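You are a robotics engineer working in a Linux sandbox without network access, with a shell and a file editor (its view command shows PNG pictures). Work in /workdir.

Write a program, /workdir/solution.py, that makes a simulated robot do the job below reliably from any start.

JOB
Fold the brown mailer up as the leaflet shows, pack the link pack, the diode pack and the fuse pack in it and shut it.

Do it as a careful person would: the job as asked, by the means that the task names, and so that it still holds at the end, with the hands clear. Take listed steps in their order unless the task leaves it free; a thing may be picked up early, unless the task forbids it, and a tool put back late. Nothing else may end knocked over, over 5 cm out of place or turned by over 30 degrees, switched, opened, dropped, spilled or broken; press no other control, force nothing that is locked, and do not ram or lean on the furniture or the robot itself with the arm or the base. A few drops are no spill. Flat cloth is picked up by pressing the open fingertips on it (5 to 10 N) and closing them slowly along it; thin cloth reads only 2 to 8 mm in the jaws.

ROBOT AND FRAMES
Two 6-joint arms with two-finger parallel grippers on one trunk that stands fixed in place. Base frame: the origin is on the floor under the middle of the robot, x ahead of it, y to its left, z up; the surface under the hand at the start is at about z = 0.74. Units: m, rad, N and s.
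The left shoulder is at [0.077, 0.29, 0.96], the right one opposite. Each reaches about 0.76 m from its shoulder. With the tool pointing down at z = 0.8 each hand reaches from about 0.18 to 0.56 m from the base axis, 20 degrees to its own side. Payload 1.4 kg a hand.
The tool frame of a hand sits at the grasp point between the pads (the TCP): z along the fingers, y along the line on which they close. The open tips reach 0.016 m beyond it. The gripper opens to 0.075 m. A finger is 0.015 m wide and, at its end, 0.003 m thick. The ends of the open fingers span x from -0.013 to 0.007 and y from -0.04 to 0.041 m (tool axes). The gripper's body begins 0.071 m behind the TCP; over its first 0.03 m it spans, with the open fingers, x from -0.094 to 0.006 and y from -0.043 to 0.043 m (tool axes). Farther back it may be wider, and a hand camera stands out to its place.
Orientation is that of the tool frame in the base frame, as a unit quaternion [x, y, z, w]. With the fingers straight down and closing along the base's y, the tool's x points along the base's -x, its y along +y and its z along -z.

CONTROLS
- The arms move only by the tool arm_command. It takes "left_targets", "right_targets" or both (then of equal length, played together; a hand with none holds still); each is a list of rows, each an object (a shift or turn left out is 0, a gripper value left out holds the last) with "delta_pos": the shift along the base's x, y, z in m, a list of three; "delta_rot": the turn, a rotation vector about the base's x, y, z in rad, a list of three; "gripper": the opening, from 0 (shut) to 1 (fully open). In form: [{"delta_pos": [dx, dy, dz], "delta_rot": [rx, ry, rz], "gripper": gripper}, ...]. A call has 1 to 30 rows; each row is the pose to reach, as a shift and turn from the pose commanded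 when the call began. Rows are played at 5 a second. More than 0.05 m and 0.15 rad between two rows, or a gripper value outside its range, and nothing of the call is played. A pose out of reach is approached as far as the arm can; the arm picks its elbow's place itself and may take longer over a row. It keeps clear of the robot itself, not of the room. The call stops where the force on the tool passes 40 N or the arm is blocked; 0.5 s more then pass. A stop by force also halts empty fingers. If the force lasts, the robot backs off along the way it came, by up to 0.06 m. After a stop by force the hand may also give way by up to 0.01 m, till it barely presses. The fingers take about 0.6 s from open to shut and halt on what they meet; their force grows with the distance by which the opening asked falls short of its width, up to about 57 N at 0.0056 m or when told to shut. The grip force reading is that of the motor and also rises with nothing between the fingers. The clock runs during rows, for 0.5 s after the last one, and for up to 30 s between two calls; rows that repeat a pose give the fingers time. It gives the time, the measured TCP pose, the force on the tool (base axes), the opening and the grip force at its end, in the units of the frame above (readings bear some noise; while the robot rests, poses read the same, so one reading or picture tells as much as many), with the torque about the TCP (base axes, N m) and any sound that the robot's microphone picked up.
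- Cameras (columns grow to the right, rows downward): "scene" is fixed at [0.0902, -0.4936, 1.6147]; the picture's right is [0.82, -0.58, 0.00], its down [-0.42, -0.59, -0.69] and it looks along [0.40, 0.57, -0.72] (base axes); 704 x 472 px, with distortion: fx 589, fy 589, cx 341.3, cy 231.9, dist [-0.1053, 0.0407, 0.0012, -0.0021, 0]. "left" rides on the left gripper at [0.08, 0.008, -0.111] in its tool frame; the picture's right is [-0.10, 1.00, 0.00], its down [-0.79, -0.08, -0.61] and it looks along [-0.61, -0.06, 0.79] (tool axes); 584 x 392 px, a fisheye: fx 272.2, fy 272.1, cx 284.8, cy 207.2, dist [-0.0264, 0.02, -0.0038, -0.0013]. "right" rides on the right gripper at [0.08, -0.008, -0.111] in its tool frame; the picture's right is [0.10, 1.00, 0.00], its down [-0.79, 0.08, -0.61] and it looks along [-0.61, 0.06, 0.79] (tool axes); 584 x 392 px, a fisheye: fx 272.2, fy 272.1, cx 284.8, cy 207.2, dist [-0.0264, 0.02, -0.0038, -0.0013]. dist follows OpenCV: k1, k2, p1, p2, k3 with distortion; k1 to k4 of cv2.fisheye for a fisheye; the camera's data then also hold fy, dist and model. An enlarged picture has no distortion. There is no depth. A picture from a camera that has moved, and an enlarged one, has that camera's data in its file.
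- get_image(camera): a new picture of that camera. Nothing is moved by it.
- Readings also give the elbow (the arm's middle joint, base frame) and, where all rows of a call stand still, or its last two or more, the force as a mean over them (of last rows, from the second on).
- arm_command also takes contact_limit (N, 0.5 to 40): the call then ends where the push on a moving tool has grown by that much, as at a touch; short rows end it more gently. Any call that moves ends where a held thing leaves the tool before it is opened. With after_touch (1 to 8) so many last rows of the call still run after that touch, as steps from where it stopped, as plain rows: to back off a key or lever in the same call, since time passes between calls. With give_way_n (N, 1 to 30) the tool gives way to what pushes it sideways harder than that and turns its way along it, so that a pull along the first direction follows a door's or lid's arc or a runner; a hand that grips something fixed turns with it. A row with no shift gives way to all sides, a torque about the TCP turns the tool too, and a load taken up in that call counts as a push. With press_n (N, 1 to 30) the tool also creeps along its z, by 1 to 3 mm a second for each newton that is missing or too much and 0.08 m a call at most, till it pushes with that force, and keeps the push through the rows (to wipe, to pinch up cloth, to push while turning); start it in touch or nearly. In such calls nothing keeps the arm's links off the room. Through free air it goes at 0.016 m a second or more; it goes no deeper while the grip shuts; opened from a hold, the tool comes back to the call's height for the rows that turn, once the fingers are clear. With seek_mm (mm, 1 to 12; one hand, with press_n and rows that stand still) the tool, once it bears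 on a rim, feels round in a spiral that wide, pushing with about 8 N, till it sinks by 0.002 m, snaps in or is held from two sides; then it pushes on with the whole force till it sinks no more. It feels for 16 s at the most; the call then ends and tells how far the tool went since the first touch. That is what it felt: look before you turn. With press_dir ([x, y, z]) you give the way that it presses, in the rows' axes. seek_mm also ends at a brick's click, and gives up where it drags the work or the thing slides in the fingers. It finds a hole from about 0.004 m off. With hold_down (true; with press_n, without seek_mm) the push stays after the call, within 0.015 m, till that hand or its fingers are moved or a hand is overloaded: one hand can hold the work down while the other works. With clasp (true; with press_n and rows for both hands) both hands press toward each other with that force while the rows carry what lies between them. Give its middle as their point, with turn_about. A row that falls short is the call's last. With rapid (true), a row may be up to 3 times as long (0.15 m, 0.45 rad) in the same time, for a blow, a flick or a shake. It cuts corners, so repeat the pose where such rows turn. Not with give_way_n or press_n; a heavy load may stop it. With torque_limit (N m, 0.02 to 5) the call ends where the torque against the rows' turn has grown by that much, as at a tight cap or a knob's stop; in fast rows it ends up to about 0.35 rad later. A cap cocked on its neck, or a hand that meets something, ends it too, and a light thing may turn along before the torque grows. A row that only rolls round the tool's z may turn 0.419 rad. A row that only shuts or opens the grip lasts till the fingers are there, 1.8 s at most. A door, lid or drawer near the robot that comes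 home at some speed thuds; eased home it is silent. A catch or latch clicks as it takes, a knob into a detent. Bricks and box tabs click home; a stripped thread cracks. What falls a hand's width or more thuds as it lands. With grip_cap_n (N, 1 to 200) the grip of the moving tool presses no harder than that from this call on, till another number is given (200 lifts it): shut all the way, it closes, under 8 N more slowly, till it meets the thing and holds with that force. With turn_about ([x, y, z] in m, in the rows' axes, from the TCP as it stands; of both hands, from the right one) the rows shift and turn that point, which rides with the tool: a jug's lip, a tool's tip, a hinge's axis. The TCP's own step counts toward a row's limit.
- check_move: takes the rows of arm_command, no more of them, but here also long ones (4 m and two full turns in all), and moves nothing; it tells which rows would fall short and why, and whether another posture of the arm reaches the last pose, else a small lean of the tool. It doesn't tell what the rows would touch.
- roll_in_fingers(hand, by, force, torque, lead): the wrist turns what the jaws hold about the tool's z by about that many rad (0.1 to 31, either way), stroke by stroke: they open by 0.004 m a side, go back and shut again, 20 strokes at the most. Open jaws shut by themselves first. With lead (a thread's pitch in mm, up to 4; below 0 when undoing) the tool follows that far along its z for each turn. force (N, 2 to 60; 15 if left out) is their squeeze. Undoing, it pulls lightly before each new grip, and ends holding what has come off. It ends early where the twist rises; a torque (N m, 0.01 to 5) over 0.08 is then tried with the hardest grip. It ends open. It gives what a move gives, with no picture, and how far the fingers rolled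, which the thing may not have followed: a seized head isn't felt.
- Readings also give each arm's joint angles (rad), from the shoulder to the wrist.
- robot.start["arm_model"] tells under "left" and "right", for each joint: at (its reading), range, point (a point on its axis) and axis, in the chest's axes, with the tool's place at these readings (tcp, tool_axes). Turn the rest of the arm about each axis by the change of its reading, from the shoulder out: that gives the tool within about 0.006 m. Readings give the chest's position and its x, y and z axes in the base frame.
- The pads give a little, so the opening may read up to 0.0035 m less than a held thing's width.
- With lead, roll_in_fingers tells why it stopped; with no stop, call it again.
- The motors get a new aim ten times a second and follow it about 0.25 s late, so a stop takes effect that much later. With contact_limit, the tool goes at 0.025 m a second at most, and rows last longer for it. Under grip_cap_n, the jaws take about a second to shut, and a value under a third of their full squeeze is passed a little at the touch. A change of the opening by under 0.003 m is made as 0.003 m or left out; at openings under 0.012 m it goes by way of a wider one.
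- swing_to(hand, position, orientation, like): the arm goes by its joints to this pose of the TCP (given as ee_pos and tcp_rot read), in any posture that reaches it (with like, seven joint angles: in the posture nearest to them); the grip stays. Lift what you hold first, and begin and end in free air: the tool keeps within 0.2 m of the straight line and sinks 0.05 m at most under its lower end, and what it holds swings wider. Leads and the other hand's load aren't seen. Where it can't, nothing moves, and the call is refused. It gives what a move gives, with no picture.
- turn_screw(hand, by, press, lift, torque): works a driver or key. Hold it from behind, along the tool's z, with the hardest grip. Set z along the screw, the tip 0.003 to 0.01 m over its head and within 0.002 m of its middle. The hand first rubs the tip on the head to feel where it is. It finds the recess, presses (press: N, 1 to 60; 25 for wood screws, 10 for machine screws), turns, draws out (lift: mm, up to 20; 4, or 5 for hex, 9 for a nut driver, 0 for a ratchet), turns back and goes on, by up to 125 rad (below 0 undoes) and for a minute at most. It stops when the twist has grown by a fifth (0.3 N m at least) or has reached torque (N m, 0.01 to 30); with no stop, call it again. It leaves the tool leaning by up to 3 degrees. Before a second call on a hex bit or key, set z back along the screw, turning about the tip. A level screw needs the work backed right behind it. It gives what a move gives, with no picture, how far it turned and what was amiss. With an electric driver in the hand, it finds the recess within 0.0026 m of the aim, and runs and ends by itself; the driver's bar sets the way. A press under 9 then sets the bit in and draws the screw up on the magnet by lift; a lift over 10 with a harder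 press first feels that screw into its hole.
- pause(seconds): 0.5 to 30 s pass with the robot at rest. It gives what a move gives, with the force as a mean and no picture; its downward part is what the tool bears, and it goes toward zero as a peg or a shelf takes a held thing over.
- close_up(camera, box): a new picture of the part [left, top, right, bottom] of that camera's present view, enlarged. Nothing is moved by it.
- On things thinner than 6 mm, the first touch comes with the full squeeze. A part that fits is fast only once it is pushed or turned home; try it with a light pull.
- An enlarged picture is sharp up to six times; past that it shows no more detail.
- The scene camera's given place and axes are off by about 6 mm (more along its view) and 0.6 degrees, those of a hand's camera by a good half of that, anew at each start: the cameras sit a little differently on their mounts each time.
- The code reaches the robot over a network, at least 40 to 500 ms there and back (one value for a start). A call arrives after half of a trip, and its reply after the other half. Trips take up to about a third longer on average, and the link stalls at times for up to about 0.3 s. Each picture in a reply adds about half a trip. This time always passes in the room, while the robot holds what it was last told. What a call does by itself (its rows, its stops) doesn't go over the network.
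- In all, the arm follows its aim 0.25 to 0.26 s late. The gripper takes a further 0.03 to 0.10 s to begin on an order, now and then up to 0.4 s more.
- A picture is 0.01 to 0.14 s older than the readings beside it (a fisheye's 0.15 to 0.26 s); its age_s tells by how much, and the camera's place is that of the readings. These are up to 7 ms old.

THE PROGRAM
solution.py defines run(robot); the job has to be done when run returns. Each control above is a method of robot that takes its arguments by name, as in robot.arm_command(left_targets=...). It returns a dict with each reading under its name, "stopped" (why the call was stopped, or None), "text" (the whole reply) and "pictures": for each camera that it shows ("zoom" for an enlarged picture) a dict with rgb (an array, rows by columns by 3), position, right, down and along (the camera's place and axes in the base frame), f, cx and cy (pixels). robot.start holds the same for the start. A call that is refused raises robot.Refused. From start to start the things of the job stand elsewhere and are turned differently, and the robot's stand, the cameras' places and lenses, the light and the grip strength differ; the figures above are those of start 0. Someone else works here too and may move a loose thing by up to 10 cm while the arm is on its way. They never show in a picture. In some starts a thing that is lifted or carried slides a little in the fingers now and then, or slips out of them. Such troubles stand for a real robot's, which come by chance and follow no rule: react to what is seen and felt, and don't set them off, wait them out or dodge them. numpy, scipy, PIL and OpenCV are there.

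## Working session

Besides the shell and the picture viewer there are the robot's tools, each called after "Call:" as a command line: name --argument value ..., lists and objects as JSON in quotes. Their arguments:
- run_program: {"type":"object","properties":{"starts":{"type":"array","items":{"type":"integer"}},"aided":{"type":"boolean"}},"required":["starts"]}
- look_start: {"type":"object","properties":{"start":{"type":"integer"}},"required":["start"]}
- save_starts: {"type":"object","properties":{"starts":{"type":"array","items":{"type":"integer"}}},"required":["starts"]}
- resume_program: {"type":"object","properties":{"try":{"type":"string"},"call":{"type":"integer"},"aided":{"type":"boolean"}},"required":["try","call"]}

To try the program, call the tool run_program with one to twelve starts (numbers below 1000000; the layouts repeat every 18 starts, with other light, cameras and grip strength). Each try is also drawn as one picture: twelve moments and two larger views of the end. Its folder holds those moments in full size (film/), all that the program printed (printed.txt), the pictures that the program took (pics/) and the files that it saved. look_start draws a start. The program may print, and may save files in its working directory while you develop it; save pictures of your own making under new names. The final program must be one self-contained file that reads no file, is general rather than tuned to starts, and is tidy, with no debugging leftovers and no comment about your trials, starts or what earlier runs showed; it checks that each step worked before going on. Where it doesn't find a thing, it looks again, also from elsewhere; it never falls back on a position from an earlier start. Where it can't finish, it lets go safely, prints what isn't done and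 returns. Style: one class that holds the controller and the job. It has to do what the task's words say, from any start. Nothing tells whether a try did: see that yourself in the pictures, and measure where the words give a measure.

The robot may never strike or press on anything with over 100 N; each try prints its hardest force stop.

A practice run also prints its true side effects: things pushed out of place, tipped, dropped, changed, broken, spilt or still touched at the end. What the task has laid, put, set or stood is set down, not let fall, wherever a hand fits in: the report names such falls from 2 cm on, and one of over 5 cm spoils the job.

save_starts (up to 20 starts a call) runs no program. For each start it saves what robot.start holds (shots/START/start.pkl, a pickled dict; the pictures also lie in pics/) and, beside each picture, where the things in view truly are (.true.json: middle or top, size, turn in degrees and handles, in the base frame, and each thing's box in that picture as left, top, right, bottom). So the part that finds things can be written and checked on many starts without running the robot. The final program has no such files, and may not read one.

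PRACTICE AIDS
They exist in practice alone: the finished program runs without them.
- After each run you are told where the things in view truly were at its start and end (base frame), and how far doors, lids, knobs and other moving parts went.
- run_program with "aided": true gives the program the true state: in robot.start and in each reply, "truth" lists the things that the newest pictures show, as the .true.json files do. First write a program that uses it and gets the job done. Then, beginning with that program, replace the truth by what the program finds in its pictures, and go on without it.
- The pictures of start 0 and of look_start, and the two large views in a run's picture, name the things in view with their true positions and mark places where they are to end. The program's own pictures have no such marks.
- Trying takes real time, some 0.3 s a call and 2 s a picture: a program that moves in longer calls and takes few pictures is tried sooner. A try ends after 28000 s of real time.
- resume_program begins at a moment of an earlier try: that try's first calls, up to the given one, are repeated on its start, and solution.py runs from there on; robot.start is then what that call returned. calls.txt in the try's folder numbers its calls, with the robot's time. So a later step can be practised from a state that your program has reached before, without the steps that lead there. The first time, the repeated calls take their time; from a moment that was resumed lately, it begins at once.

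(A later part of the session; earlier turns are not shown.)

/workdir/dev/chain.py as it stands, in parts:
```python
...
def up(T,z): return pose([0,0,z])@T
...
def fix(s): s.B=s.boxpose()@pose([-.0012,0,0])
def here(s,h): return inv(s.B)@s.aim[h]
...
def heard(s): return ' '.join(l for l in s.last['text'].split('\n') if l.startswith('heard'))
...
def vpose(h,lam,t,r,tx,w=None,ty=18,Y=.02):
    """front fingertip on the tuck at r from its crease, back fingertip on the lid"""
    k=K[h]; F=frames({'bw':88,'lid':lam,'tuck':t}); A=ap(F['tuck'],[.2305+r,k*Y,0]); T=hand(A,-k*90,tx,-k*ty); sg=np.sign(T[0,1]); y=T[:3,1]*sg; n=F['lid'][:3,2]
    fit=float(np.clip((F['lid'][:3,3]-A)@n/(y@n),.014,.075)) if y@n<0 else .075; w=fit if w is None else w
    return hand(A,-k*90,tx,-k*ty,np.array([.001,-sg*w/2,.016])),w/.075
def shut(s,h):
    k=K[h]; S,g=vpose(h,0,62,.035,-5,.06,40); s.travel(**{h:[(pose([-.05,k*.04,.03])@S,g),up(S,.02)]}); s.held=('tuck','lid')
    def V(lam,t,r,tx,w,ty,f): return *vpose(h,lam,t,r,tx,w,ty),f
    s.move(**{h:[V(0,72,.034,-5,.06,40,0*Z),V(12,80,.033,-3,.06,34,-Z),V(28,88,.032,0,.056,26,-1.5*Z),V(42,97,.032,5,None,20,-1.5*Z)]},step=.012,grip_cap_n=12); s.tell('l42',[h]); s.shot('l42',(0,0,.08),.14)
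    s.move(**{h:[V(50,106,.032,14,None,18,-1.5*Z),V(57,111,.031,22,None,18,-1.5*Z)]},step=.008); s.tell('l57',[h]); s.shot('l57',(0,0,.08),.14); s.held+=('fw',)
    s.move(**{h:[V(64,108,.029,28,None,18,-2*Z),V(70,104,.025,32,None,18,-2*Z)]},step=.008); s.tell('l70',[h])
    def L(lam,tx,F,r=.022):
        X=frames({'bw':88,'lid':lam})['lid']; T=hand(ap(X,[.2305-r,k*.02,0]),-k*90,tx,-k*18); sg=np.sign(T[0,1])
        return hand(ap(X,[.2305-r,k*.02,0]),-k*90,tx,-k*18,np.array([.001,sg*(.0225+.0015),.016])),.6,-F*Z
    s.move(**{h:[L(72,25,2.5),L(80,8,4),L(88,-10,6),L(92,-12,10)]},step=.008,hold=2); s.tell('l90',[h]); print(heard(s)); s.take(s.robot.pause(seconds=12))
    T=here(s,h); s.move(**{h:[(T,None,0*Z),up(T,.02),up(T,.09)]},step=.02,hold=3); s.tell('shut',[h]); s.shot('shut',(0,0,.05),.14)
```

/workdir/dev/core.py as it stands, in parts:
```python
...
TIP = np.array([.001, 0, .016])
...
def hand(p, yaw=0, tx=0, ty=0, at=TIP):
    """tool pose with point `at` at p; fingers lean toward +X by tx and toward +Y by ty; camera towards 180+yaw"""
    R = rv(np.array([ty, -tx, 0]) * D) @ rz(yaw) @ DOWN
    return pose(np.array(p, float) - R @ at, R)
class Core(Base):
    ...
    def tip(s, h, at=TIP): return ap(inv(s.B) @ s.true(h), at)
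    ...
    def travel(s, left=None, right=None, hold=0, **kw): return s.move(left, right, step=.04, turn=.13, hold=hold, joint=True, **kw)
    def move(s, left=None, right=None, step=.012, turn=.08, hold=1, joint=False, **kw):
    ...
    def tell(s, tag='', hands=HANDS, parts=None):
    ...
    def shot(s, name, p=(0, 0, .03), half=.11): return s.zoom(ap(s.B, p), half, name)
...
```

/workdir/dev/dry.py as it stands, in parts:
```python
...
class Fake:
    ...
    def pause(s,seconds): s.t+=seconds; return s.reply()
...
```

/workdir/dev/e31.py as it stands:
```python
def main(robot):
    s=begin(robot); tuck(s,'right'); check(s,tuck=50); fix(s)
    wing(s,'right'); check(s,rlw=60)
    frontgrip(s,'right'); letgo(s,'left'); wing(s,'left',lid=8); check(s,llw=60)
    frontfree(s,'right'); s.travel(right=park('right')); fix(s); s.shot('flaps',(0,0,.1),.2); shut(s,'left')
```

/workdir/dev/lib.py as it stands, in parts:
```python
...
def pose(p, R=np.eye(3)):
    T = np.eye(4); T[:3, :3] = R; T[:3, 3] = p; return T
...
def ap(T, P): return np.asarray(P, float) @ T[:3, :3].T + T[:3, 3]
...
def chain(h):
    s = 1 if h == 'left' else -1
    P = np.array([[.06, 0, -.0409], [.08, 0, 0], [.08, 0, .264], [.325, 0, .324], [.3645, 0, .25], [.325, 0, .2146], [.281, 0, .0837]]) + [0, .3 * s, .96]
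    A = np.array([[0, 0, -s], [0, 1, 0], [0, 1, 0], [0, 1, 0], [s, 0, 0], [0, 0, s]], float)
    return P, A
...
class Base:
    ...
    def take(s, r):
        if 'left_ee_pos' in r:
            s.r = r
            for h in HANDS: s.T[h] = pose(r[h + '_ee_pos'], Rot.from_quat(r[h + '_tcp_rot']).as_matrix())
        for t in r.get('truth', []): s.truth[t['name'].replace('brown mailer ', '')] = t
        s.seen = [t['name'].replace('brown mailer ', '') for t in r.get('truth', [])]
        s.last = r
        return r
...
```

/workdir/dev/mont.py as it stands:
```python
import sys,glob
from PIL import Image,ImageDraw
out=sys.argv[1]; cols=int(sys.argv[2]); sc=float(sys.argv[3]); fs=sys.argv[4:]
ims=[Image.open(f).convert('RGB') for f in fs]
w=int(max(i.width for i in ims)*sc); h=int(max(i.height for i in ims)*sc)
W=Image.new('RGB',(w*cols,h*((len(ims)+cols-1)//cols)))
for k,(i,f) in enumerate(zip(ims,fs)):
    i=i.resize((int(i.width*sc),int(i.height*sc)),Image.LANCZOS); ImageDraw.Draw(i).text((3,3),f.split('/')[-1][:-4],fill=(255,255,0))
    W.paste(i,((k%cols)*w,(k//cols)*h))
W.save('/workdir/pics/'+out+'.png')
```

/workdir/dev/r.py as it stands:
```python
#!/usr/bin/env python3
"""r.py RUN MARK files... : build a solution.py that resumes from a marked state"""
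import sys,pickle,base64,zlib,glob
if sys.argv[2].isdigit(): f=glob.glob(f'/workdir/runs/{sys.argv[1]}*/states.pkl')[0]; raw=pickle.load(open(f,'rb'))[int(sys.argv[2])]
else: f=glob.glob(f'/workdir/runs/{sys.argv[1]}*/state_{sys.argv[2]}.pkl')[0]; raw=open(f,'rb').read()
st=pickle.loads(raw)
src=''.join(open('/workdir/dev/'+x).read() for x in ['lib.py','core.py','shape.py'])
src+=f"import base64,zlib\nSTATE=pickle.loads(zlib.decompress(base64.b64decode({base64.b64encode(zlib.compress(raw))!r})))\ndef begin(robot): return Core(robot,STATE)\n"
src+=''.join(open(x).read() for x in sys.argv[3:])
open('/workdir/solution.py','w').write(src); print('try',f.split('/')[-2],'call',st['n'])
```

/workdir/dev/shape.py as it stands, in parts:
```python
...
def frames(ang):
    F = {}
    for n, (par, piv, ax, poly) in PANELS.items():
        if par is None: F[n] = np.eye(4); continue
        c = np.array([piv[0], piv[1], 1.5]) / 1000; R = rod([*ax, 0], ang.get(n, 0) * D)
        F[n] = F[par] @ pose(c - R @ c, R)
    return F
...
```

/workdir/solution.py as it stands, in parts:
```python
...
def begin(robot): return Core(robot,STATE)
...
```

Call:
resume_program --try "049_start0" --call 150 --aided true

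```text
start 0: the program ran to its end; ended at 406 s after 8 calls; force stops 0; side effects: none; picture: runs/050_start0/film.png
truly, at the start (base frame, m): brown mailer middle [0.42, 0.045, 0.741], turned -96.0 degrees; link pack middle [0.505, -0.244, 0.748], turned 4.0 degrees; brown mailer inside top [0.424, 0.045, 0.743], turned -96.0 degrees; diode pack middle [0.607, -0.185, 0.748], turned 57.0 degrees; fuse pack middle [0.552, 0.317, 0.748], turned -154.0 degrees; brown mailer left front ear middle [0.346, 0.178, 0.741], turned to -0.0 degrees (shut 90.0, open 0.0); brown mailer front wall middle [0.332, 0.054, 0.741], turned to 0.0 degrees (shut 90.0, open 0.0); brown mailer left outer wall middle [0.434, 0.181, 0.741], turned to -0.0 degrees (shut 90.0, open 0.0); brown mailer left wall top middle [0.438, 0.216, 0.741], turned to 0.0 degrees (shut 90.0, open 0.0); brown mailer left inner wall middle [0.441, 0.251, 0.741], turned to 0.0 degrees (shut 90.0, open 0.0); brown mailer right front ear middle [0.321, -0.07, 0.741], turned to -0.0 degrees (shut 90.0, open 0.0); two-stud strip middle [0.36, -0.405, 0.745], turned -5.0 degrees; brown mailer left back ear middle [0.52, 0.161, 0.741], turned to 0.0 degrees (shut 90.0, open 0.0); brown mailer back wall middle [0.509, 0.036, 0.741], turned to -0.0 degrees (shut 90.0, open 0.0); brown mailer right outer wall middle [0.407, -0.09, 0.741], turned to -0.0 degrees (shut 90.0, open 0.0); three-stud strip middle [0.4, -0.35, 0.745], turned 1.0 degrees
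truly, at the end (base frame, m): brown mailer middle [0.439, 0.051, 0.798], turned -98.0 degrees; link pack middle [0.267, 0.085, 0.76], turned -3.0 degrees; diode pack middle [0.607, -0.18, 0.748], turned 57.0 degrees; fuse pack middle [0.508, 0.359, 0.748], turned -153.0 degrees; brown mailer front wall middle [0.47, 0.046, 0.855], turned to 89.4 degrees (shut 90.0, open 0.0); brown mailer left front ear middle [0.484, 0.145, 0.83], turned to 89.5 degrees (shut 90.0, open 0.0); brown mailer left outer wall middle [0.486, 0.148, 0.799], turned to 89.6 degrees (shut 90.0, open 0.0); brown mailer right inner wall middle [0.459, -0.05, 0.799], turned to 99.6 degrees (shut 90.0, open 0.0); brown mailer right outer wall middle [0.456, -0.056, 0.799], turned to 89.7 degrees (shut 90.0, open 0.0); brown mailer left wall top middle [0.518, 0.14, 0.799], turned to 90.8 degrees (shut 90.0, open 0.0); brown mailer right lid wing middle [0.542, -0.081, 0.745], turned to 8.5 degrees (shut 90.0, open 0.0); brown mailer lid middle [0.558, 0.033, 0.741], turned to -0.0 degrees (shut 90.0, open 0.0); brown mailer tuck flap middle [0.641, 0.021, 0.742], turned to 0.5 degrees (shut 90.0, open 0.0); four-stud strip middle [0.38, -0.3, 0.745], turned -3.0 degrees; three-stud strip middle [0.4, -0.35, 0.745], turned 1.0 degrees; five-stud strip middle [0.55, -0.315, 0.745], turned 2.0 degrees
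truly, parts that move: brown mailer left front ear turns from 90 (shut) to 0 (open) degrees: -0 at the start, -0 to 89.9 on the way, 89.5 at the end; brown mailer front wall turns from 90 (shut) to 0 (open) degrees: 0 at the start, 0 to 89.4 on the way, 89.4 at the end; brown mailer left outer wall turns from 90 (shut) to 0 (open) degrees: -0 at the start, -0 to 90.3 on the way, 89.6 at the end; brown mailer left wall top turns from 90 (shut) to 0 (open) degrees: 0 at the start, 0 to 91.2 on the way, 90.8 at the end; brown mailer left inner wall turns from 90 (shut) to 0 (open) degrees: 0 at the start, 0 to 117.4 on the way, 88.6 at the end; brown mailer right front ear turns from 90 (shut) to 0 (open) degrees: -0 at the start, -0 to -0 on the way, -0 at the end; brown mailer left back ear turns from 90 (shut) to 0 (open) degrees: 0 at the start, 0 to 0 on the way, 0 at the end; brown mailer back wall turns from 90 (shut) to 0 (open) degrees: -0 at the start, -0 to 89.7 on the way, 89.1 at the end
#153 tuck40 r tip=[-18.2 69.7 189.1] e=[-57.9 104.7 -24.3] F=[19. -26.4 17.5] w=0.0,43.7 box=[52 7],-7,t89 lfe=90 fw=89 low=90 lwt=91 liw=89 bw=89 row=90 rwt=80 riw=100 rlw=8
   lag [ -17. -105.  -61.]
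#154 tuck75 r tip=[-22.2 50.1 168. ] e=[-60.9 100.1 -34.4] F=[18. -27.2 30.4] w=0.0,43.6 box=[52 7],-7,t89 lfe=90 fw=89 low=90 lwt=91 liw=89 bw=89 row=90 rwt=80 riw=100 rlw=8
   lag [-35. -85. -36.]
#155 tuck105 r tip=[-18.9 42.9 149.1] e=[-48.9 92.9 -38.4] F=[12.3 -23.8 37.2] w=0.0,44.2 box=[52 7],-7,t89 lfe=90 fw=89 low=90 lwt=91 liw=89 bw=89 row=90 rwt=80 riw=100 rlw=8
   lag [-41. -78. -11.]
#156 tuck126 r tip=[-12.1 41.4 144.9] e=[-39.9 91.4 -30.3] F=[13.5 -9.7 18.2] w=0.0,43.3 box=[52 7],-7,t89 lfe=90 fw=89 low=90 lwt=91 liw=89 bw=89 row=90 rwt=80 riw=100 rlw=8
   lag [-35. -76.  12.]
#157 tuck126 r tip=[-3.9 38.3 135.6] e=[-37. 88.3 -31.5] F=[12.2 -11.7 22.5] w=0.0,44.0 box=[52 7],-7,t89 lfe=90 fw=89 low=90 lwt=91 liw=89 bw=89 row=90 rwt=80 riw=100 rlw=8
   lag [-33. -73.  -0.]
#158 rest r tip=[-19.1 -45.8 193.4] e=[-39.4 104.2 -12.2] F=[13.2 -60.1 45.8] w=0.0,43.5 box=[52 7],-7,t89 lfe=90 fw=89 low=90 lwt=91 liw=89 bw=89 row=90 rwt=80 riw=100 rlw=8
CHECK FAILED {'tuck': 50}
```

```bash
cd /workdir; cat runs/050*/printed.txt | sed 's/ \(lfe\|rfe\|lbe\|rbe\|low\|row\|lwt\|rwt\|liw\|riw\|fw\|bw\)=[0-9-]*//g'
```

```text
#153 tuck40 r tip=[-18.2 69.7 189.1] e=[-57.9 104.7 -24.3] F=[19. -26.4 17.5] w=0.0,43.7 box=[52 7],-7,t89 rlw=8
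   lag [ -17. -105.  -61.]
#154 tuck75 r tip=[-22.2 50.1 168. ] e=[-60.9 100.1 -34.4] F=[18. -27.2 30.4] w=0.0,43.6 box=[52 7],-7,t89 rlw=8
   lag [-35. -85. -36.]
#155 tuck105 r tip=[-18.9 42.9 149.1] e=[-48.9 92.9 -38.4] F=[12.3 -23.8 37.2] w=0.0,44.2 box=[52 7],-7,t89 rlw=8
   lag [-41. -78. -11.]
#156 tuck126 r tip=[-12.1 41.4 144.9] e=[-39.9 91.4 -30.3] F=[13.5 -9.7 18.2] w=0.0,43.3 box=[52 7],-7,t89 rlw=8
   lag [-35. -76.  12.]
#157 tuck126 r tip=[-3.9 38.3 135.6] e=[-37. 88.3 -31.5] F=[12.2 -11.7 22.5] w=0.0,44.0 box=[52 7],-7,t89 rlw=8
   lag [-33. -73.  -0.]
#158 rest r tip=[-19.1 -45.8 193.4] e=[-39.4 104.2 -12.2] F=[13.2 -60.1 45.8] w=0.0,43.5 box=[52 7],-7,t89 rlw=8
CHECK FAILED {'tuck': 50}
```

```bash
cd /workdir; sed -n 112,120p runs/049*/calls.txt | cut -c1-120; sed -i "s/s=begin(robot); tuck/s=begin(robot); fix(s); s.ang.update(bw=88,rlw=3); highgrip(s,'left'); tuck/" dev/e31.py; python3 dev/r.py 049 117 dev/chain.py dev/e31.py && python3 dev/dry.py 0 | grep -v lag
```

```text
112 294.3 s arm_command
113 297.0 s arm_command
114 298.6 s arm_command
115 300.3 s arm_command
116 302.6 s arm_command
117 305.6 s arm_command
118 305.8 s close_up
119 308.5 s arm_command
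120 310.0 s arm_command
try 049_start0 call 117
  .. near right call 136 /18 {'tuck': (3, 13)}
  .. near right call 148 /8 {'fw': (1, 1)}

dry ok, t= 120
```

Call:
resume_program --try "049_start0" --call 117 --aided true

```text
start 0: the program ran to its end; ended at 432 s after 45 calls; force stops 0; side effects: none; picture: runs/051_start0/film.png
truly, at the start (base frame, m): brown mailer middle [0.42, 0.045, 0.741], turned -96.0 degrees; link pack middle [0.505, -0.244, 0.748], turned 4.0 degrees; brown mailer inside top [0.424, 0.045, 0.743], turned -96.0 degrees; diode pack middle [0.607, -0.185, 0.748], turned 57.0 degrees; fuse pack middle [0.552, 0.317, 0.748], turned -154.0 degrees; brown mailer left front ear middle [0.346, 0.178, 0.741], turned to -0.0 degrees (shut 90.0, open 0.0); brown mailer front wall middle [0.332, 0.054, 0.741], turned to 0.0 degrees (shut 90.0, open 0.0); brown mailer left outer wall middle [0.434, 0.181, 0.741], turned to -0.0 degrees (shut 90.0, open 0.0); brown mailer left wall top middle [0.438, 0.216, 0.741], turned to 0.0 degrees (shut 90.0, open 0.0); brown mailer left inner wall middle [0.441, 0.251, 0.741], turned to 0.0 degrees (shut 90.0, open 0.0); brown mailer right front ear middle [0.321, -0.07, 0.741], turned to -0.0 degrees (shut 90.0, open 0.0); two-stud strip middle [0.36, -0.405, 0.745], turned -5.0 degrees; brown mailer left back ear middle [0.52, 0.161, 0.741], turned to 0.0 degrees (shut 90.0, open 0.0); brown mailer back wall middle [0.509, 0.036, 0.741], turned to -0.0 degrees (shut 90.0, open 0.0); brown mailer right outer wall middle [0.407, -0.09, 0.741], turned to -0.0 degrees (shut 90.0, open 0.0); three-stud strip middle [0.4, -0.35, 0.745], turned 1.0 degrees
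truly, at the end (base frame, m): brown mailer middle [0.331, 0.061, 0.741], turned -94.0 degrees; link pack middle [0.505, -0.244, 0.748], turned 4.0 degrees; brown mailer inside top [0.335, 0.061, 0.743], turned -94.0 degrees; diode pack middle [0.607, -0.18, 0.748], turned 57.0 degrees; fuse pack middle [0.552, 0.317, 0.748], turned -154.0 degrees; brown mailer tuck flap middle [0.323, 0.062, 0.903], turned to 86.3 degrees (shut 90.0, open 0.0); brown mailer lid middle [0.369, 0.058, 0.858], turned to 18.1 degrees (shut 90.0, open 0.0); brown mailer left lid wing middle [0.352, 0.152, 0.851], turned to 88.2 degrees (shut 90.0, open 0.0); brown mailer right lid wing middle [0.34, -0.03, 0.851], turned to 93.6 degrees (shut 90.0, open 0.0); brown mailer left wall top middle [0.338, 0.161, 0.806], turned to 90.5 degrees (shut 90.0, open 0.0); brown mailer back wall middle [0.387, 0.057, 0.774], turned to 90.8 degrees (shut 90.0, open 0.0); brown mailer right wall top middle [0.324, -0.039, 0.807], turned to 79.5 degrees (shut 90.0, open 0.0); brown mailer front wall middle [0.275, 0.065, 0.774], turned to 90.0 degrees (shut 90.0, open 0.0); brown mailer left inner wall middle [0.338, 0.157, 0.774], turned to 88.9 degrees (shut 90.0, open 0.0); brown mailer left outer wall middle [0.338, 0.164, 0.774], turned to 89.6 degrees (shut 90.0, open 0.0); brown mailer right outer wall middle [0.324, -0.042, 0.774], turned to 89.7 degrees (shut 90.0, open 0.0)
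truly, parts that move: brown mailer left front ear turns from 90 (shut) to 0 (open) degrees: -0 at the start, -0 to 89.9 on the way, 89.5 at the end; brown mailer front wall turns from 90 (shut) to 0 (open) degrees: 0 at the start, 0 to 91.2 on the way, 90 at the end; brown mailer left outer wall turns from 90 (shut) to 0 (open) degrees: -0 at the start, -0 to 90.3 on the way, 89.6 at the end; brown mailer left wall top turns from 90 (shut) to 0 (open) degrees: 0 at the start, 0 to 91.2 on the way, 90.5 at the end; brown mailer left inner wall turns from 90 (shut) to 0 (open) degrees: 0 at the start, 0 to 117.4 on the way, 88.9 at the end; brown mailer right front ear turns from 90 (shut) to 0 (open) degrees: -0 at the start, -0 to -0 on the way, -0 at the end; brown mailer left back ear turns from 90 (shut) to 0 (open) degrees: 0 at the start, 0 to 89.5 on the way, 89.5 at the end; brown mailer back wall turns from 90 (shut) to 0 (open) degrees: -0 at the start, -0 to 91.2 on the way, 90.8 at the end
0.0,41.1 box=[0 1],0,t0 lfe=90 low=90 lwt=91 liw=88 bw=90 row=90 llw=2 lid=-1 rwt=80 riw=99 rlw=121 tf=83
   lag [ 4. -1.  6.]
#134 wing155 r tip=[43.5 -58.1 122.1] e=[0.1 -1.1 -4.4] F=[4.9 4.3 -2.7] w=0.0,40.6 box=[2 0],1,t1 lfe=90 low=90 lwt=91 liw=88 bw=90 row=90 rwt=80 riw=99 rlw=165 tf=83
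   lag [-3. -6. -3.]
#135 rest r tip=[-4.2 -166.8 140.5] e=[4.3 -3.4 0.2] F=[-1.4 -1. -0.3] w=0.0,40.2 box=[2 0],1,t1 lfe=90 low=90 lwt=91 liw=88 bw=90 row=90 rwt=80 riw=99 rlw=94 tf=83
#139 front r tip=[-60.6 -62.4 34.8] e=[-4.1 -0.4 -9.2] F=[-0.3 -0.4 -4.3] w=2.2,57.0 box=[1 1],0,t0 fw=90 low=90 lwt=91 liw=89 bw=90 row=90 llw=1 lid=-1 rwt=80 riw=100 rlw=94 tf=83
#144 wing70 l tip=[14.5 114.6 113.5] e=[-1. 1.4 -2.1] F=[0. -1.9 0.5] w=0.0,41.1 box=[0 1],1,t1 lfe=90 fw=91 low=90 lwt=91 liw=89 bw=91 row=90 llw=64 lid=4 rwt=80 riw=100 rlw=94
   lag [ 2. -2.  1.]
#145 wing125 l tip=[19.3 68.5 115.8] e=[-5. -0.9 -6. ] F=[2.9 -2.7 -0.1] w=0.0,41.7 box=[1 1],0,t0 lfe=90 fw=90 low=90 lwt=91 liw=89 row=90 llw=127 lid=-2 rwt=80 riw=100 rlw=94 tf=83
   lag [ 5. -3.  1.]
#146 wing155 l tip=[44.6 59.9 121.5] e=[3.2 3.2 -3.4] F=[2.9 -2.6 -1.1] w=0.0,41.4 box=[1 1],0,t0 lfe=90 fw=90 low=90 lwt=91 liw=89 bw=88 row=90 llw=156 lid=-4 rwt=80 riw=100 tf=83
   lag [-2.  8. -3.]
#147 rest l tip=[-12.5 164.1 134.1] e=[1.9 0.9 -1.5] F=[-1. 0.5 0.8] w=0.0,41.8 box=[1 1],0,t0 lfe=90 fw=90 low=90 lwt=91 liw=89 bw=89 row=90 llw=88 lid=-1 rwt=80 riw=100 rlw=94
#152 l42 l tip=[-2. 17.1 138.9] e=[11.7 -3.2 9.6] F=[-0.6 0.2 0. ] w=41.0,1.9 box=[-13 -1],1,t0 lfe=90 fw=90 low=90 lwt=90 liw=89 lbe=90 bw=91 llw=88 lid=15 rwt=80 rlw=94 tf=127
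#154 l57 l tip=[-12.9 15.2 121.4] e=[9.1 -5.9 15.1] F=[-0. 0.1 -0.9] w=35.8,2.1 box=[-17 -2],1,t0 lfe=90 fw=90 low=90 lwt=90 liw=89 bw=91 llw=88 lid=28 rwt=80 riw=100 rlw=94 tf=141
STOPPED stopped in row 5 (left hand): the held thing left the tool; the comman
#157 l70 l tip=[-21. 15.1 108.9] e=[12.2 -6.2 17.5] F=[-0.9 0.5 -1.4] w=31.7,2.2 box=[-17 -2],1,t0 lfe=90 fw=90 low=90 lwt=90 liw=89 bw=91 llw=88 lid=41 rwt=80 riw=100 rlw=94 tf=145
#158 l90 l tip=[-12.3 12.7 96.7] e=[39.1 -8.1 23.5] F=[-1.6 -1.7 -13.7] w=46.7,11.0 box=[-16 -2],1,t0 lfe=90 fw=90 low=90 lwt=90 liw=89 bw=91 llw=88 lid=38 rwt=80 riw=100 rlw=94 tf=143

STOPPED stopped in row 9 (left hand): the held thing left the tool; the comman
#161 shut l tip=[-47.6 24.3 165.6] e=[3.8 3.5 2.4] F=[0. 0.1 0.5] w=44.5,0.0 box=[-57 15],-3,t0 fw=90 low=90 lwt=90 liw=89 bw=91 row=90 llw=88 lid=18 rwt=80 rlw=94 tf=86
```

```bash
cd /workdir; cat > dev/p.sh <<'E'
#!/bin/bash
sed 's/ \(lfe\|rfe\|lbe\|rbe\|low\|row\|lwt\|rwt\|liw\|riw\|fw\|bw\)=[0-9-]*//g' /workdir/runs/$1*/printed.txt | head -${2:-200}
E
chmod +x dev/p.sh; dev/p.sh 051 19; python3 dev/mont.py m 2 1 runs/051*/{flaps,l42,l57,shut}.png
```

```text
#121 lid l tip=[59.4 80.1 127.5] e=[-1.7 -0.9 -5.4] F=[0.3 0.3 -9.2] w=2.2,56.7 box=[3 0],0,t1 llw=-1 lid=-1 rlw=6
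#124 tuck40 r tip=[47.3 -36.3 216.7] e=[7.7 -1.3 3.4] F=[-3.4 1.3 -4.2] w=0.0,40.4 box=[1 1],-1,t0 llw=1 rlw=6 tf=18
   lag [2. 1. 8.]
#125 tuck75 r tip=[19.8 -35.2 192.8] e=[1.6 -1.2 6.6] F=[0.5 3.8 -6.9] w=0.0,40.6 box=[1 1],-1,t0 llw=1 rlw=6 tf=70
   lag [-2.  0.  0.]
#126 tuck105 r tip=[19.5 -34.8 170.7] e=[-0.7 -1. 7.8] F=[3.5 4.1 -7.9] w=0.0,40.6 box=[1 1],-1,t2 llw=1 lid=2 rlw=6 tf=106
   lag [ 1. -0.  1.]
#127 tuck126 r tip=[31.4 -34.2 148.8] e=[4.2 -0.2 1.2] F=[3.9 2.8 -6.8] w=0.0,40.8 box=[2 1],-1,t4 llw=1 lid=4 rlw=6 tf=142
   lag [ 3. -1. -9.]
#128 tuck126 r tip=[24.1 -35.7 152.2] e=[3.1 -1.1 0.1] F=[1.8 0.6 -4.8] w=0.0,40.3 box=[2 1],-1,t4 llw=1 lid=4 rlw=6 tf=130
   lag [-1.  1. -2.]
#129 rest r tip=[20. -151.5 203.8] e=[-0.3 -1.5 -1.8] F=[-1.8 -1.2 -0. ] w=0.0,40.5 box=[2 1],-1,t2 llw=1 lid=2 rlw=6 tf=83
#132 wing70 r tip=[13.6 -113.9 115.8] e=[-8. -0.5 -4.5] F=[0.4 2.8 -1.7] w=0.0,40.6 box=[-1 1],0,t0 llw=2 lid=-1 rlw=69 tf=83
   lag [ 5.  8. -2.]
#133 wing125 r tip=[20.2 -75.3 116.4] e=[-6.7 -1.1 -7.5] F=[3.5 4.7 -2.6] w=0.0,41.1 box=[0 1],0,t0 llw=2 lid=-1 rlw=121 tf=83
   lag [ 4. -1.  6.]
#134 wing155 r tip=[43.5 -58.1 122.1] e=[0.1 -1.1 -4.4] F=[4.9 4.3 -2.7] w=0.0,40.6 box=[2 0],1,t1 rlw=165 tf=83
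   lag [-3. -6. -3.]
#135 rest r tip=[-4.2 -166.8 140.5] e=[4.3 -3.4 0.2] F=[-1.4 -1. -0.3] w=0.0,40.2 box=[2 0],1,t1 rlw=94 tf=83
```

View /workdir/pics/m.png

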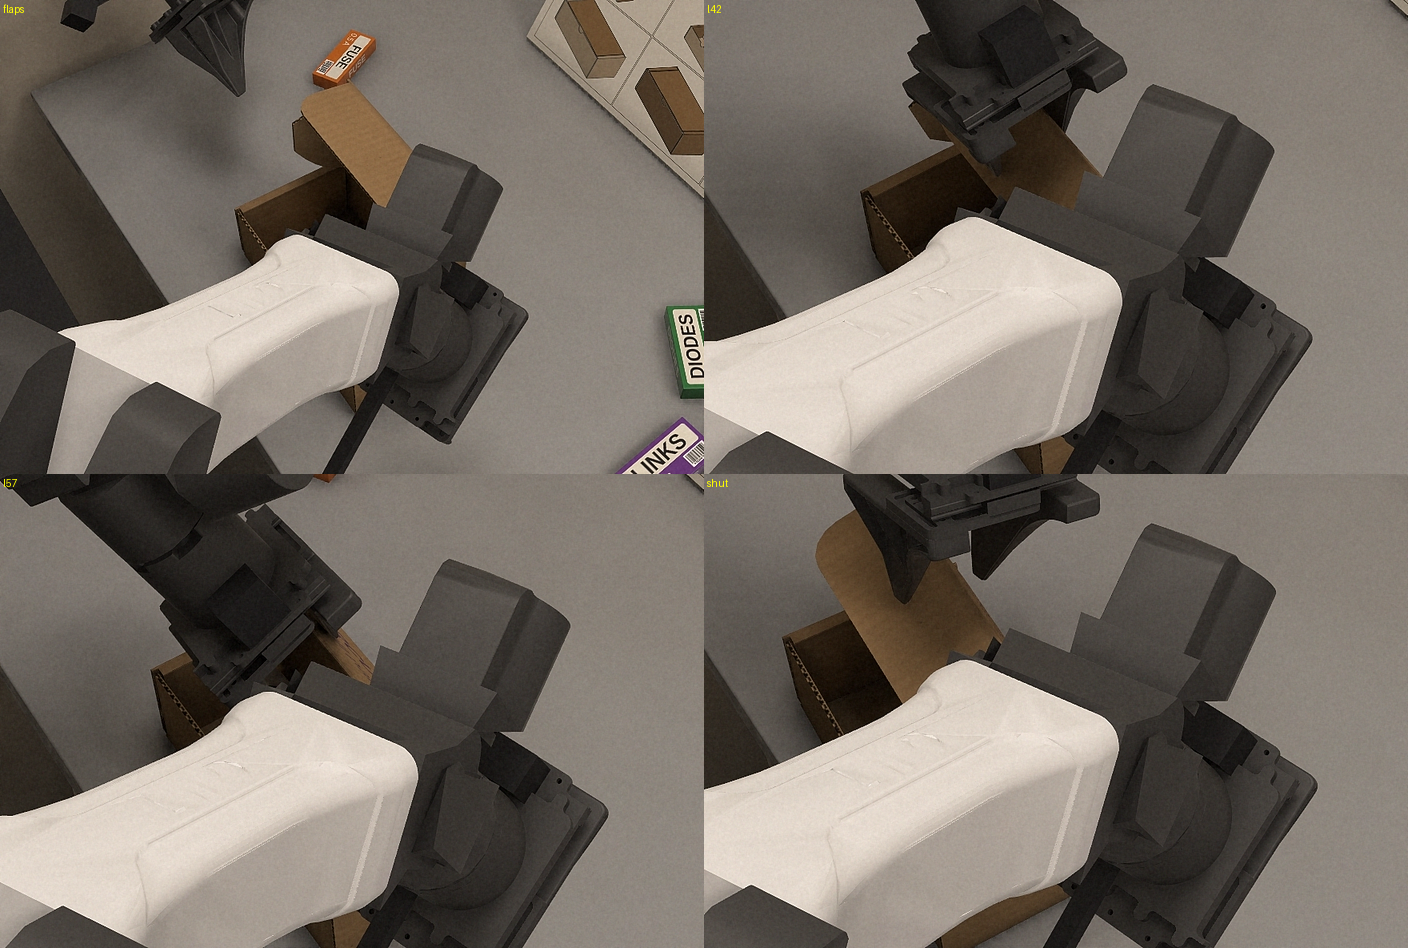

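```bash
cd /workdir; python3 - <<'E'
s=open('dev/chain.py').read()
a=s.index("def shut(s,h)")
s=s[:a]+'''def shut(s,h):
    k=K[h]; S,g=vpose(h,0,66,.042,-5,.06,40); s.travel(**{h:[(pose([-.05,k*.04,.03])@S,g),up(S,.015)]}); s.held=('tuck','lid'); off=np.zeros(3)
    def stage(tag,keys,gain=.8,**kw):
        nonlocal off
        s.move(**{h:[(pose(off)@T,g,-F*Z) for T,g,F in keys]},**kw); e=ap(keys[-1][0],TIP)-s.tip(h); off=np.clip(off+gain*e,-.015,.015); s.tell(tag,[h]); print('   lag',np.round(e*1000))
    def V(lam,t,r,tx,w,ty,F): return *vpose(h,lam,t,r,tx,w,ty),F
    stage('form',[V(0,80,.042,-5,.058,40,0),V(3,97,.04,-5,.054,39,1),V(6,110,.038,-5,.046,38,1.5)],step=.007,grip_cap_n=14,hold=0)
    stage('pinch',[V(9,118,.037,-5,None,37,1.5),V(13,122,.036,-5,None,36,2)],step=.006,hold=1)
    stage('l36',[V(24,122,.036,-3,None,30,2),V(36,122,.036,5,None,24,2)],step=.009,hold=0); s.held+=('fw',)
    stage('l56',[V(46,122,.036,15,None,20,1.5),V(56,121,.036,24,None,18,1.5)],step=.009,hold=0)
    stage('l68',[V(68,118,.036,32,None,18,1.5)],step=.008,hold=0,gain=.5); s.shot('l68',(0,0,.08),.14)
    def L(lam,tx,F,r,w):
        X=frames({'bw':88,'lid':lam})['lid']; T=hand(ap(X,[.2305-r,k*.02,0]),-k*90,tx,-k*18); sg=np.sign(T[0,1])
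        return hand(ap(X,[.2305-r,k*.02,0]),-k*90,tx,-k*18,np.array([.001,sg*(w/2+.0015),.016])),w/.075,F
    stage('open',[L(69,26,2,.032,.046),L(71,15,2.5,.028,.055),L(75,4,3,.026,.06)],step=.006,hold=0,gain=0)
    stage('l90',[L(83,-4,4,.025,.06),L(92,-8,6,.024,.06),L(92,-8,10,.024,.06)],step=.008,hold=2); print(heard(s)); s.take(s.robot.pause(seconds=12))
    T=here(s,h); s.move(**{h:[(T,None,0*Z),up(T,.025),up(T,.09)]},step=.02,hold=3); s.tell('shut',[h]); s.shot('shut',(0,0,.05),.14); s.take(s.robot.pause(seconds=3)); s.tell('later',[h])
'''
open('dev/chain.py','w').write(s)
open('dev/e32.py','w').write("def main(robot):\n    s=begin(robot); fix(s); shut(s,'left')\n")
E
python3 dev/r.py 051 149 dev/chain.py dev/e32.py && python3 dev/dry.py 0 v| cut -c1-110
```

```text
try 051_start0 call 149
#151 form l tip=[36.8 22.1 153.7] e=[-2. 2.7 -5.5] F=[0. -0. -0.] w=46.0,0 box=[1 0],0,t0 lfe=90 fw=90 low=90 
   lag [ 2. -3.  6.]
#152 pinch l tip=[26.6 21. 146. ] e=[-2.7 3.6 -7. ] F=[0. 0. -0.] w=34.1,0 box=[1 0],0,t0 lfe=90 fw=90 low=90 
   lag [ 1. -1.  3.]
#153 l36 l tip=[-1.7 20.6 126.2] e=[-4.9 3.7 -6.5] F=[-0. -0. -0.] w=37.6,0 box=[1 0],0,t0 lfe=90 fw=90 low=90
   lag [ 2. -0. -0.]
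#154 l56 l tip=[-17.5 21.1 102.9] e=[-5.6 3.5 -6.2] F=[0. 0. -0.] w=38.5,0 box=[1 0],0,t0 lfe=90 fw=90 low=90 
   lag [ 1.  0. -0.]
#155 l68 l tip=[-22.5 22.1 85.1] e=[-6. 3.8 -6.8] F=[0. -0. -0.] w=41.4,0 box=[1 0],0,t0 lfe=90 fw=90 low=90 l
   lag [ 1. -0.  1.]
#157 open l tip=[-51.9 21.3 89.3] e=[-6.3 5.3 -7.4] F=[0. 0. -0.] w=60.0,0 box=[1 0],0,t0 lfe=90 fw=90 low=90 
   lag [ 1. -2.  1.]
#158 l90 l tip=[-58.6 25.9 60.7] e=[-7.1 8.8 -18.4] F=[0. 0. 0.] w=60.0,0 box=[1 0],0,t0 lfe=90 fw=90 low=90 l
   lag [ 1. -5. 12.]

#160 shut l tip=[-51.1 17.1 169. ] e=[0.3 0.1 -0.1] F=[-0. 0. 0.] w=60.0,0 box=[1 0],0,t0 lfe=90 fw=90 low=90 
#162 later l tip=[-51.1 17.1 169. ] e=[0.3 0.1 -0.1] F=[-0. 0. 0.] w=60.0,0 box=[1 0],0,t0 lfe=90 fw=90 low=90
dry ok, t= 37
```

Call:
resume_program --try "051_start0" --call 149 --aided true

```text
start 0: the program ran to its end; ended at 435 s after 13 calls; force stops 0; side effects: none; picture: runs/052_start0/film.png
truly, at the start (base frame, m): brown mailer middle [0.42, 0.045, 0.741], turned -96.0 degrees; link pack middle [0.505, -0.244, 0.748], turned 4.0 degrees; brown mailer inside top [0.424, 0.045, 0.743], turned -96.0 degrees; diode pack middle [0.607, -0.185, 0.748], turned 57.0 degrees; fuse pack middle [0.552, 0.317, 0.748], turned -154.0 degrees; brown mailer left front ear middle [0.346, 0.178, 0.741], turned to -0.0 degrees (shut 90.0, open 0.0); brown mailer front wall middle [0.332, 0.054, 0.741], turned to 0.0 degrees (shut 90.0, open 0.0); brown mailer left outer wall middle [0.434, 0.181, 0.741], turned to -0.0 degrees (shut 90.0, open 0.0); brown mailer left wall top middle [0.438, 0.216, 0.741], turned to 0.0 degrees (shut 90.0, open 0.0); brown mailer left inner wall middle [0.441, 0.251, 0.741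], turned to 0.0 degrees (shut 90.0, open 0.0); brown mailer right front ear middle [0.321, -0.07, 0.741], turned to -0.0 degrees (shut 90.0, open 0.0); two-stud strip middle [0.36, -0.405, 0.745], turned -5.0 degrees; brown mailer left back ear middle [0.52, 0.161, 0.741], turned to 0.0 degrees (shut 90.0, open 0.0); brown mailer back wall middle [0.509, 0.036, 0.741], turned to -0.0 degrees (shut 90.0, open 0.0); brown mailer right outer wall middle [0.407, -0.09, 0.741], turned to -0.0 degrees (shut 90.0, open 0.0); three-stud strip middle [0.4, -0.35, 0.745], turned 1.0 degrees
truly, at the end (base frame, m): brown mailer middle [0.377, 0.05, 0.741], turned -90.0 degrees; link pack middle [0.505, -0.244, 0.748], turned 4.0 degrees; brown mailer inside top [0.381, 0.05, 0.743], turned -90.0 degrees; diode pack middle [0.607, -0.18, 0.748], turned 57.0 degrees; fuse pack middle [0.552, 0.317, 0.748], turned -154.0 degrees; brown mailer lid middle [0.377, 0.05, 0.804], turned to 91.3 degrees (shut 90.0, open 0.0); brown mailer left wall top middle [0.376, 0.15, 0.807], turned to 90.4 degrees (shut 90.0, open 0.0); brown mailer front wall middle [0.32, 0.05, 0.774], turned to 89.2 degrees (shut 90.0, open 0.0); brown mailer tuck flap middle [0.323, 0.05, 0.773], turned to 88.4 degrees (shut 90.0, open 0.0); brown mailer right wall top middle [0.377, -0.05, 0.807], turned to 79.4 degrees (shut 90.0, open 0.0); brown mailer left lid wing middle [0.378, 0.142, 0.78], turned to 89.1 degrees (shut 90.0, open 0.0); brown mailer left front ear middle [0.345, 0.15, 0.773], turned to 89.5 degrees (shut 90.0, open 0.0); brown mailer left inner wall middle [0.377, 0.146, 0.774], turned to 89.0 degrees (shut 90.0, open 0.0); brown mailer left outer wall middle [0.376, 0.153, 0.774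], turned to 89.6 degrees (shut 90.0, open 0.0); brown mailer right outer wall middle [0.377, -0.054, 0.774], turned to 89.7 degrees (shut 90.0, open 0.0); brown mailer back wall middle [0.433, 0.05, 0.774], turned to 91.2 degrees (shut 90.0, open 0.0)
truly, parts that move: brown mailer left front ear turns from 90 (shut) to 0 (open) degrees: -0 at the start, -0 to 89.5 on the way, 89.5 at the end; brown mailer front wall turns from 90 (shut) to 0 (open) degrees: 0 at the start, 0 to 91.2 on the way, 89.2 at the end; brown mailer left outer wall turns from 90 (shut) to 0 (open) degrees: -0 at the start, -0 to 89.6 on the way, 89.6 at the end; brown mailer left wall top turns from 90 (shut) to 0 (open) degrees: 0 at the start, 0 to 91 on the way, 90.4 at the end; brown mailer left inner wall turns from 90 (shut) to 0 (open) degrees: 0 at the start, 0 to 89 on the way, 89 at the end; brown mailer right front ear turns from 90 (shut) to 0 (open) degrees: -0 at the start, -0 to -0 on the way, -0 at the end; brown mailer left back ear turns from 90 (shut) to 0 (open) degrees: 0 at the start, 0 to 0 on the way, 0 at the end; brown mailer back wall turns from 90 (shut) to 0 (open) degrees: -0 at the start, -0 to 91.2 on the way, 91.2 at the end
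#151 form l tip=[31.9 19.9 158.5] e=[-6.9 0.6 -0.8] F=[0.5 -0.1 -1. ] w=46.1,0.0 box=[1 0],0,t1 fw=90 low=90 lwt=91 liw=89 bw=90 row=90 llw=88 lid=3 rwt=80 rlw=94 tf=113
   lag [ 7. -1.  1.]
#152 pinch l tip=[32.1 20.6 152.2] e=[-1.1 1.5 3. ] F=[0.1 -0.1 -1.4] w=33.9,0.3 box=[1 0],0,t0 lfe=90 fw=90 low=90 lwt=91 liw=89 bw=90 llw=88 lid=5 rwt=80 rlw=94 tf=127
   lag [-4. -1. -4.]
#153 l36 l tip=[12.4 18. 135.4] e=[9.7 -1. 11.4] F=[0.3 -0.8 -2.7] w=37.8,2.0 box=[0 0],0,t0 lfe=90 fw=90 low=90 lwt=90 liw=89 bw=91 llw=88 lid=17 rwt=80 rlw=94 tf=133
   lag [-12.   2.  -9.]
#154 l56 l tip=[-13.9 17.3 107.3] e=[9.7 -4.5 14.3] F=[0.6 -0.2 -1.7] w=38.1,2.6 box=[-1 0],0,t0 lfe=90 fw=90 low=90 lwt=90 liw=89 bw=91 llw=88 lid=45 rwt=80 rlw=94 tf=132
   lag [-2.  4. -5.]
#155 l68 l tip=[-29.6 16.7 74.1] e=[1.5 -8.7 1.7] F=[-0.3 0.2 -0.5] w=41.6,2.8 box=[-1 1],0,t0 lfe=90 fw=90 low=90 lwt=90 liw=89 bw=91 llw=89 lid=76 rwt=80 rlw=94 tf=122
   lag [ 8.  5. 12.]
#157 open l tip=[-43.1 21. 81.5] e=[13.6 -4.9 -1.2] F=[-3.3 1.5 2.4] w=60.2,0.5 box=[-6 3],1,t0 lfe=90 fw=89 low=90 lwt=90 liw=89 bw=91 llw=89 lid=75 rwt=80 rlw=94 tf=101
   lag [-8. -1.  9.]
#158 l90 l tip=[-50.7 24.3 68.9] e=[11.7 -2.6 3.8] F=[-0.4 -0.2 -6.1] w=59.8,0.0 box=[-11 5],1,t0 lfe=90 fw=89 low=90 lwt=90 liw=89 bw=91 llw=89 lid=91 rwt=80 rlw=94 tf=88
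   lag [-6. -4.  4.]

#160 shut l tip=[-61.4 28.8 155.4] e=[1.1 1.9 0.3] F=[-0.1 0.3 2.2] w=60.2,0.0 box=[-11 5],1,t0 lfe=90 fw=89 low=90 lwt=90 liw=89 bw=91 row=90 llw=89 lid=91 rwt=79 tf=88
#162 later l tip=[-60.1 29.4 155.9] e=[2.4 2.5 0.8] F=[-0.1 0.3 1.8] w=60.2,0.1 box=[-11 5],1,t0 lfe=90 fw=89 low=90 lwt=90 liw=89 bw=91 row=90 llw=89 lid=91 rwt=79 tf=88
```

```bash
cd /workdir; dev/p.sh 052 6; python3 dev/mont.py m 2 1 runs/052*/{l68,shut}.png
```

```text
#151 form l tip=[31.9 19.9 158.5] e=[-6.9 0.6 -0.8] F=[0.5 -0.1 -1. ] w=46.1,0.0 box=[1 0],0,t1 llw=88 lid=3 rlw=94 tf=113
   lag [ 7. -1.  1.]
#152 pinch l tip=[32.1 20.6 152.2] e=[-1.1 1.5 3. ] F=[0.1 -0.1 -1.4] w=33.9,0.3 box=[1 0],0,t0 llw=88 lid=5 rlw=94 tf=127
   lag [-4. -1. -4.]
#153 l36 l tip=[12.4 18. 135.4] e=[9.7 -1. 11.4] F=[0.3 -0.8 -2.7] w=37.8,2.0 box=[0 0],0,t0 llw=88 lid=17 rlw=94 tf=133
   lag [-12.   2.  -9.]
```

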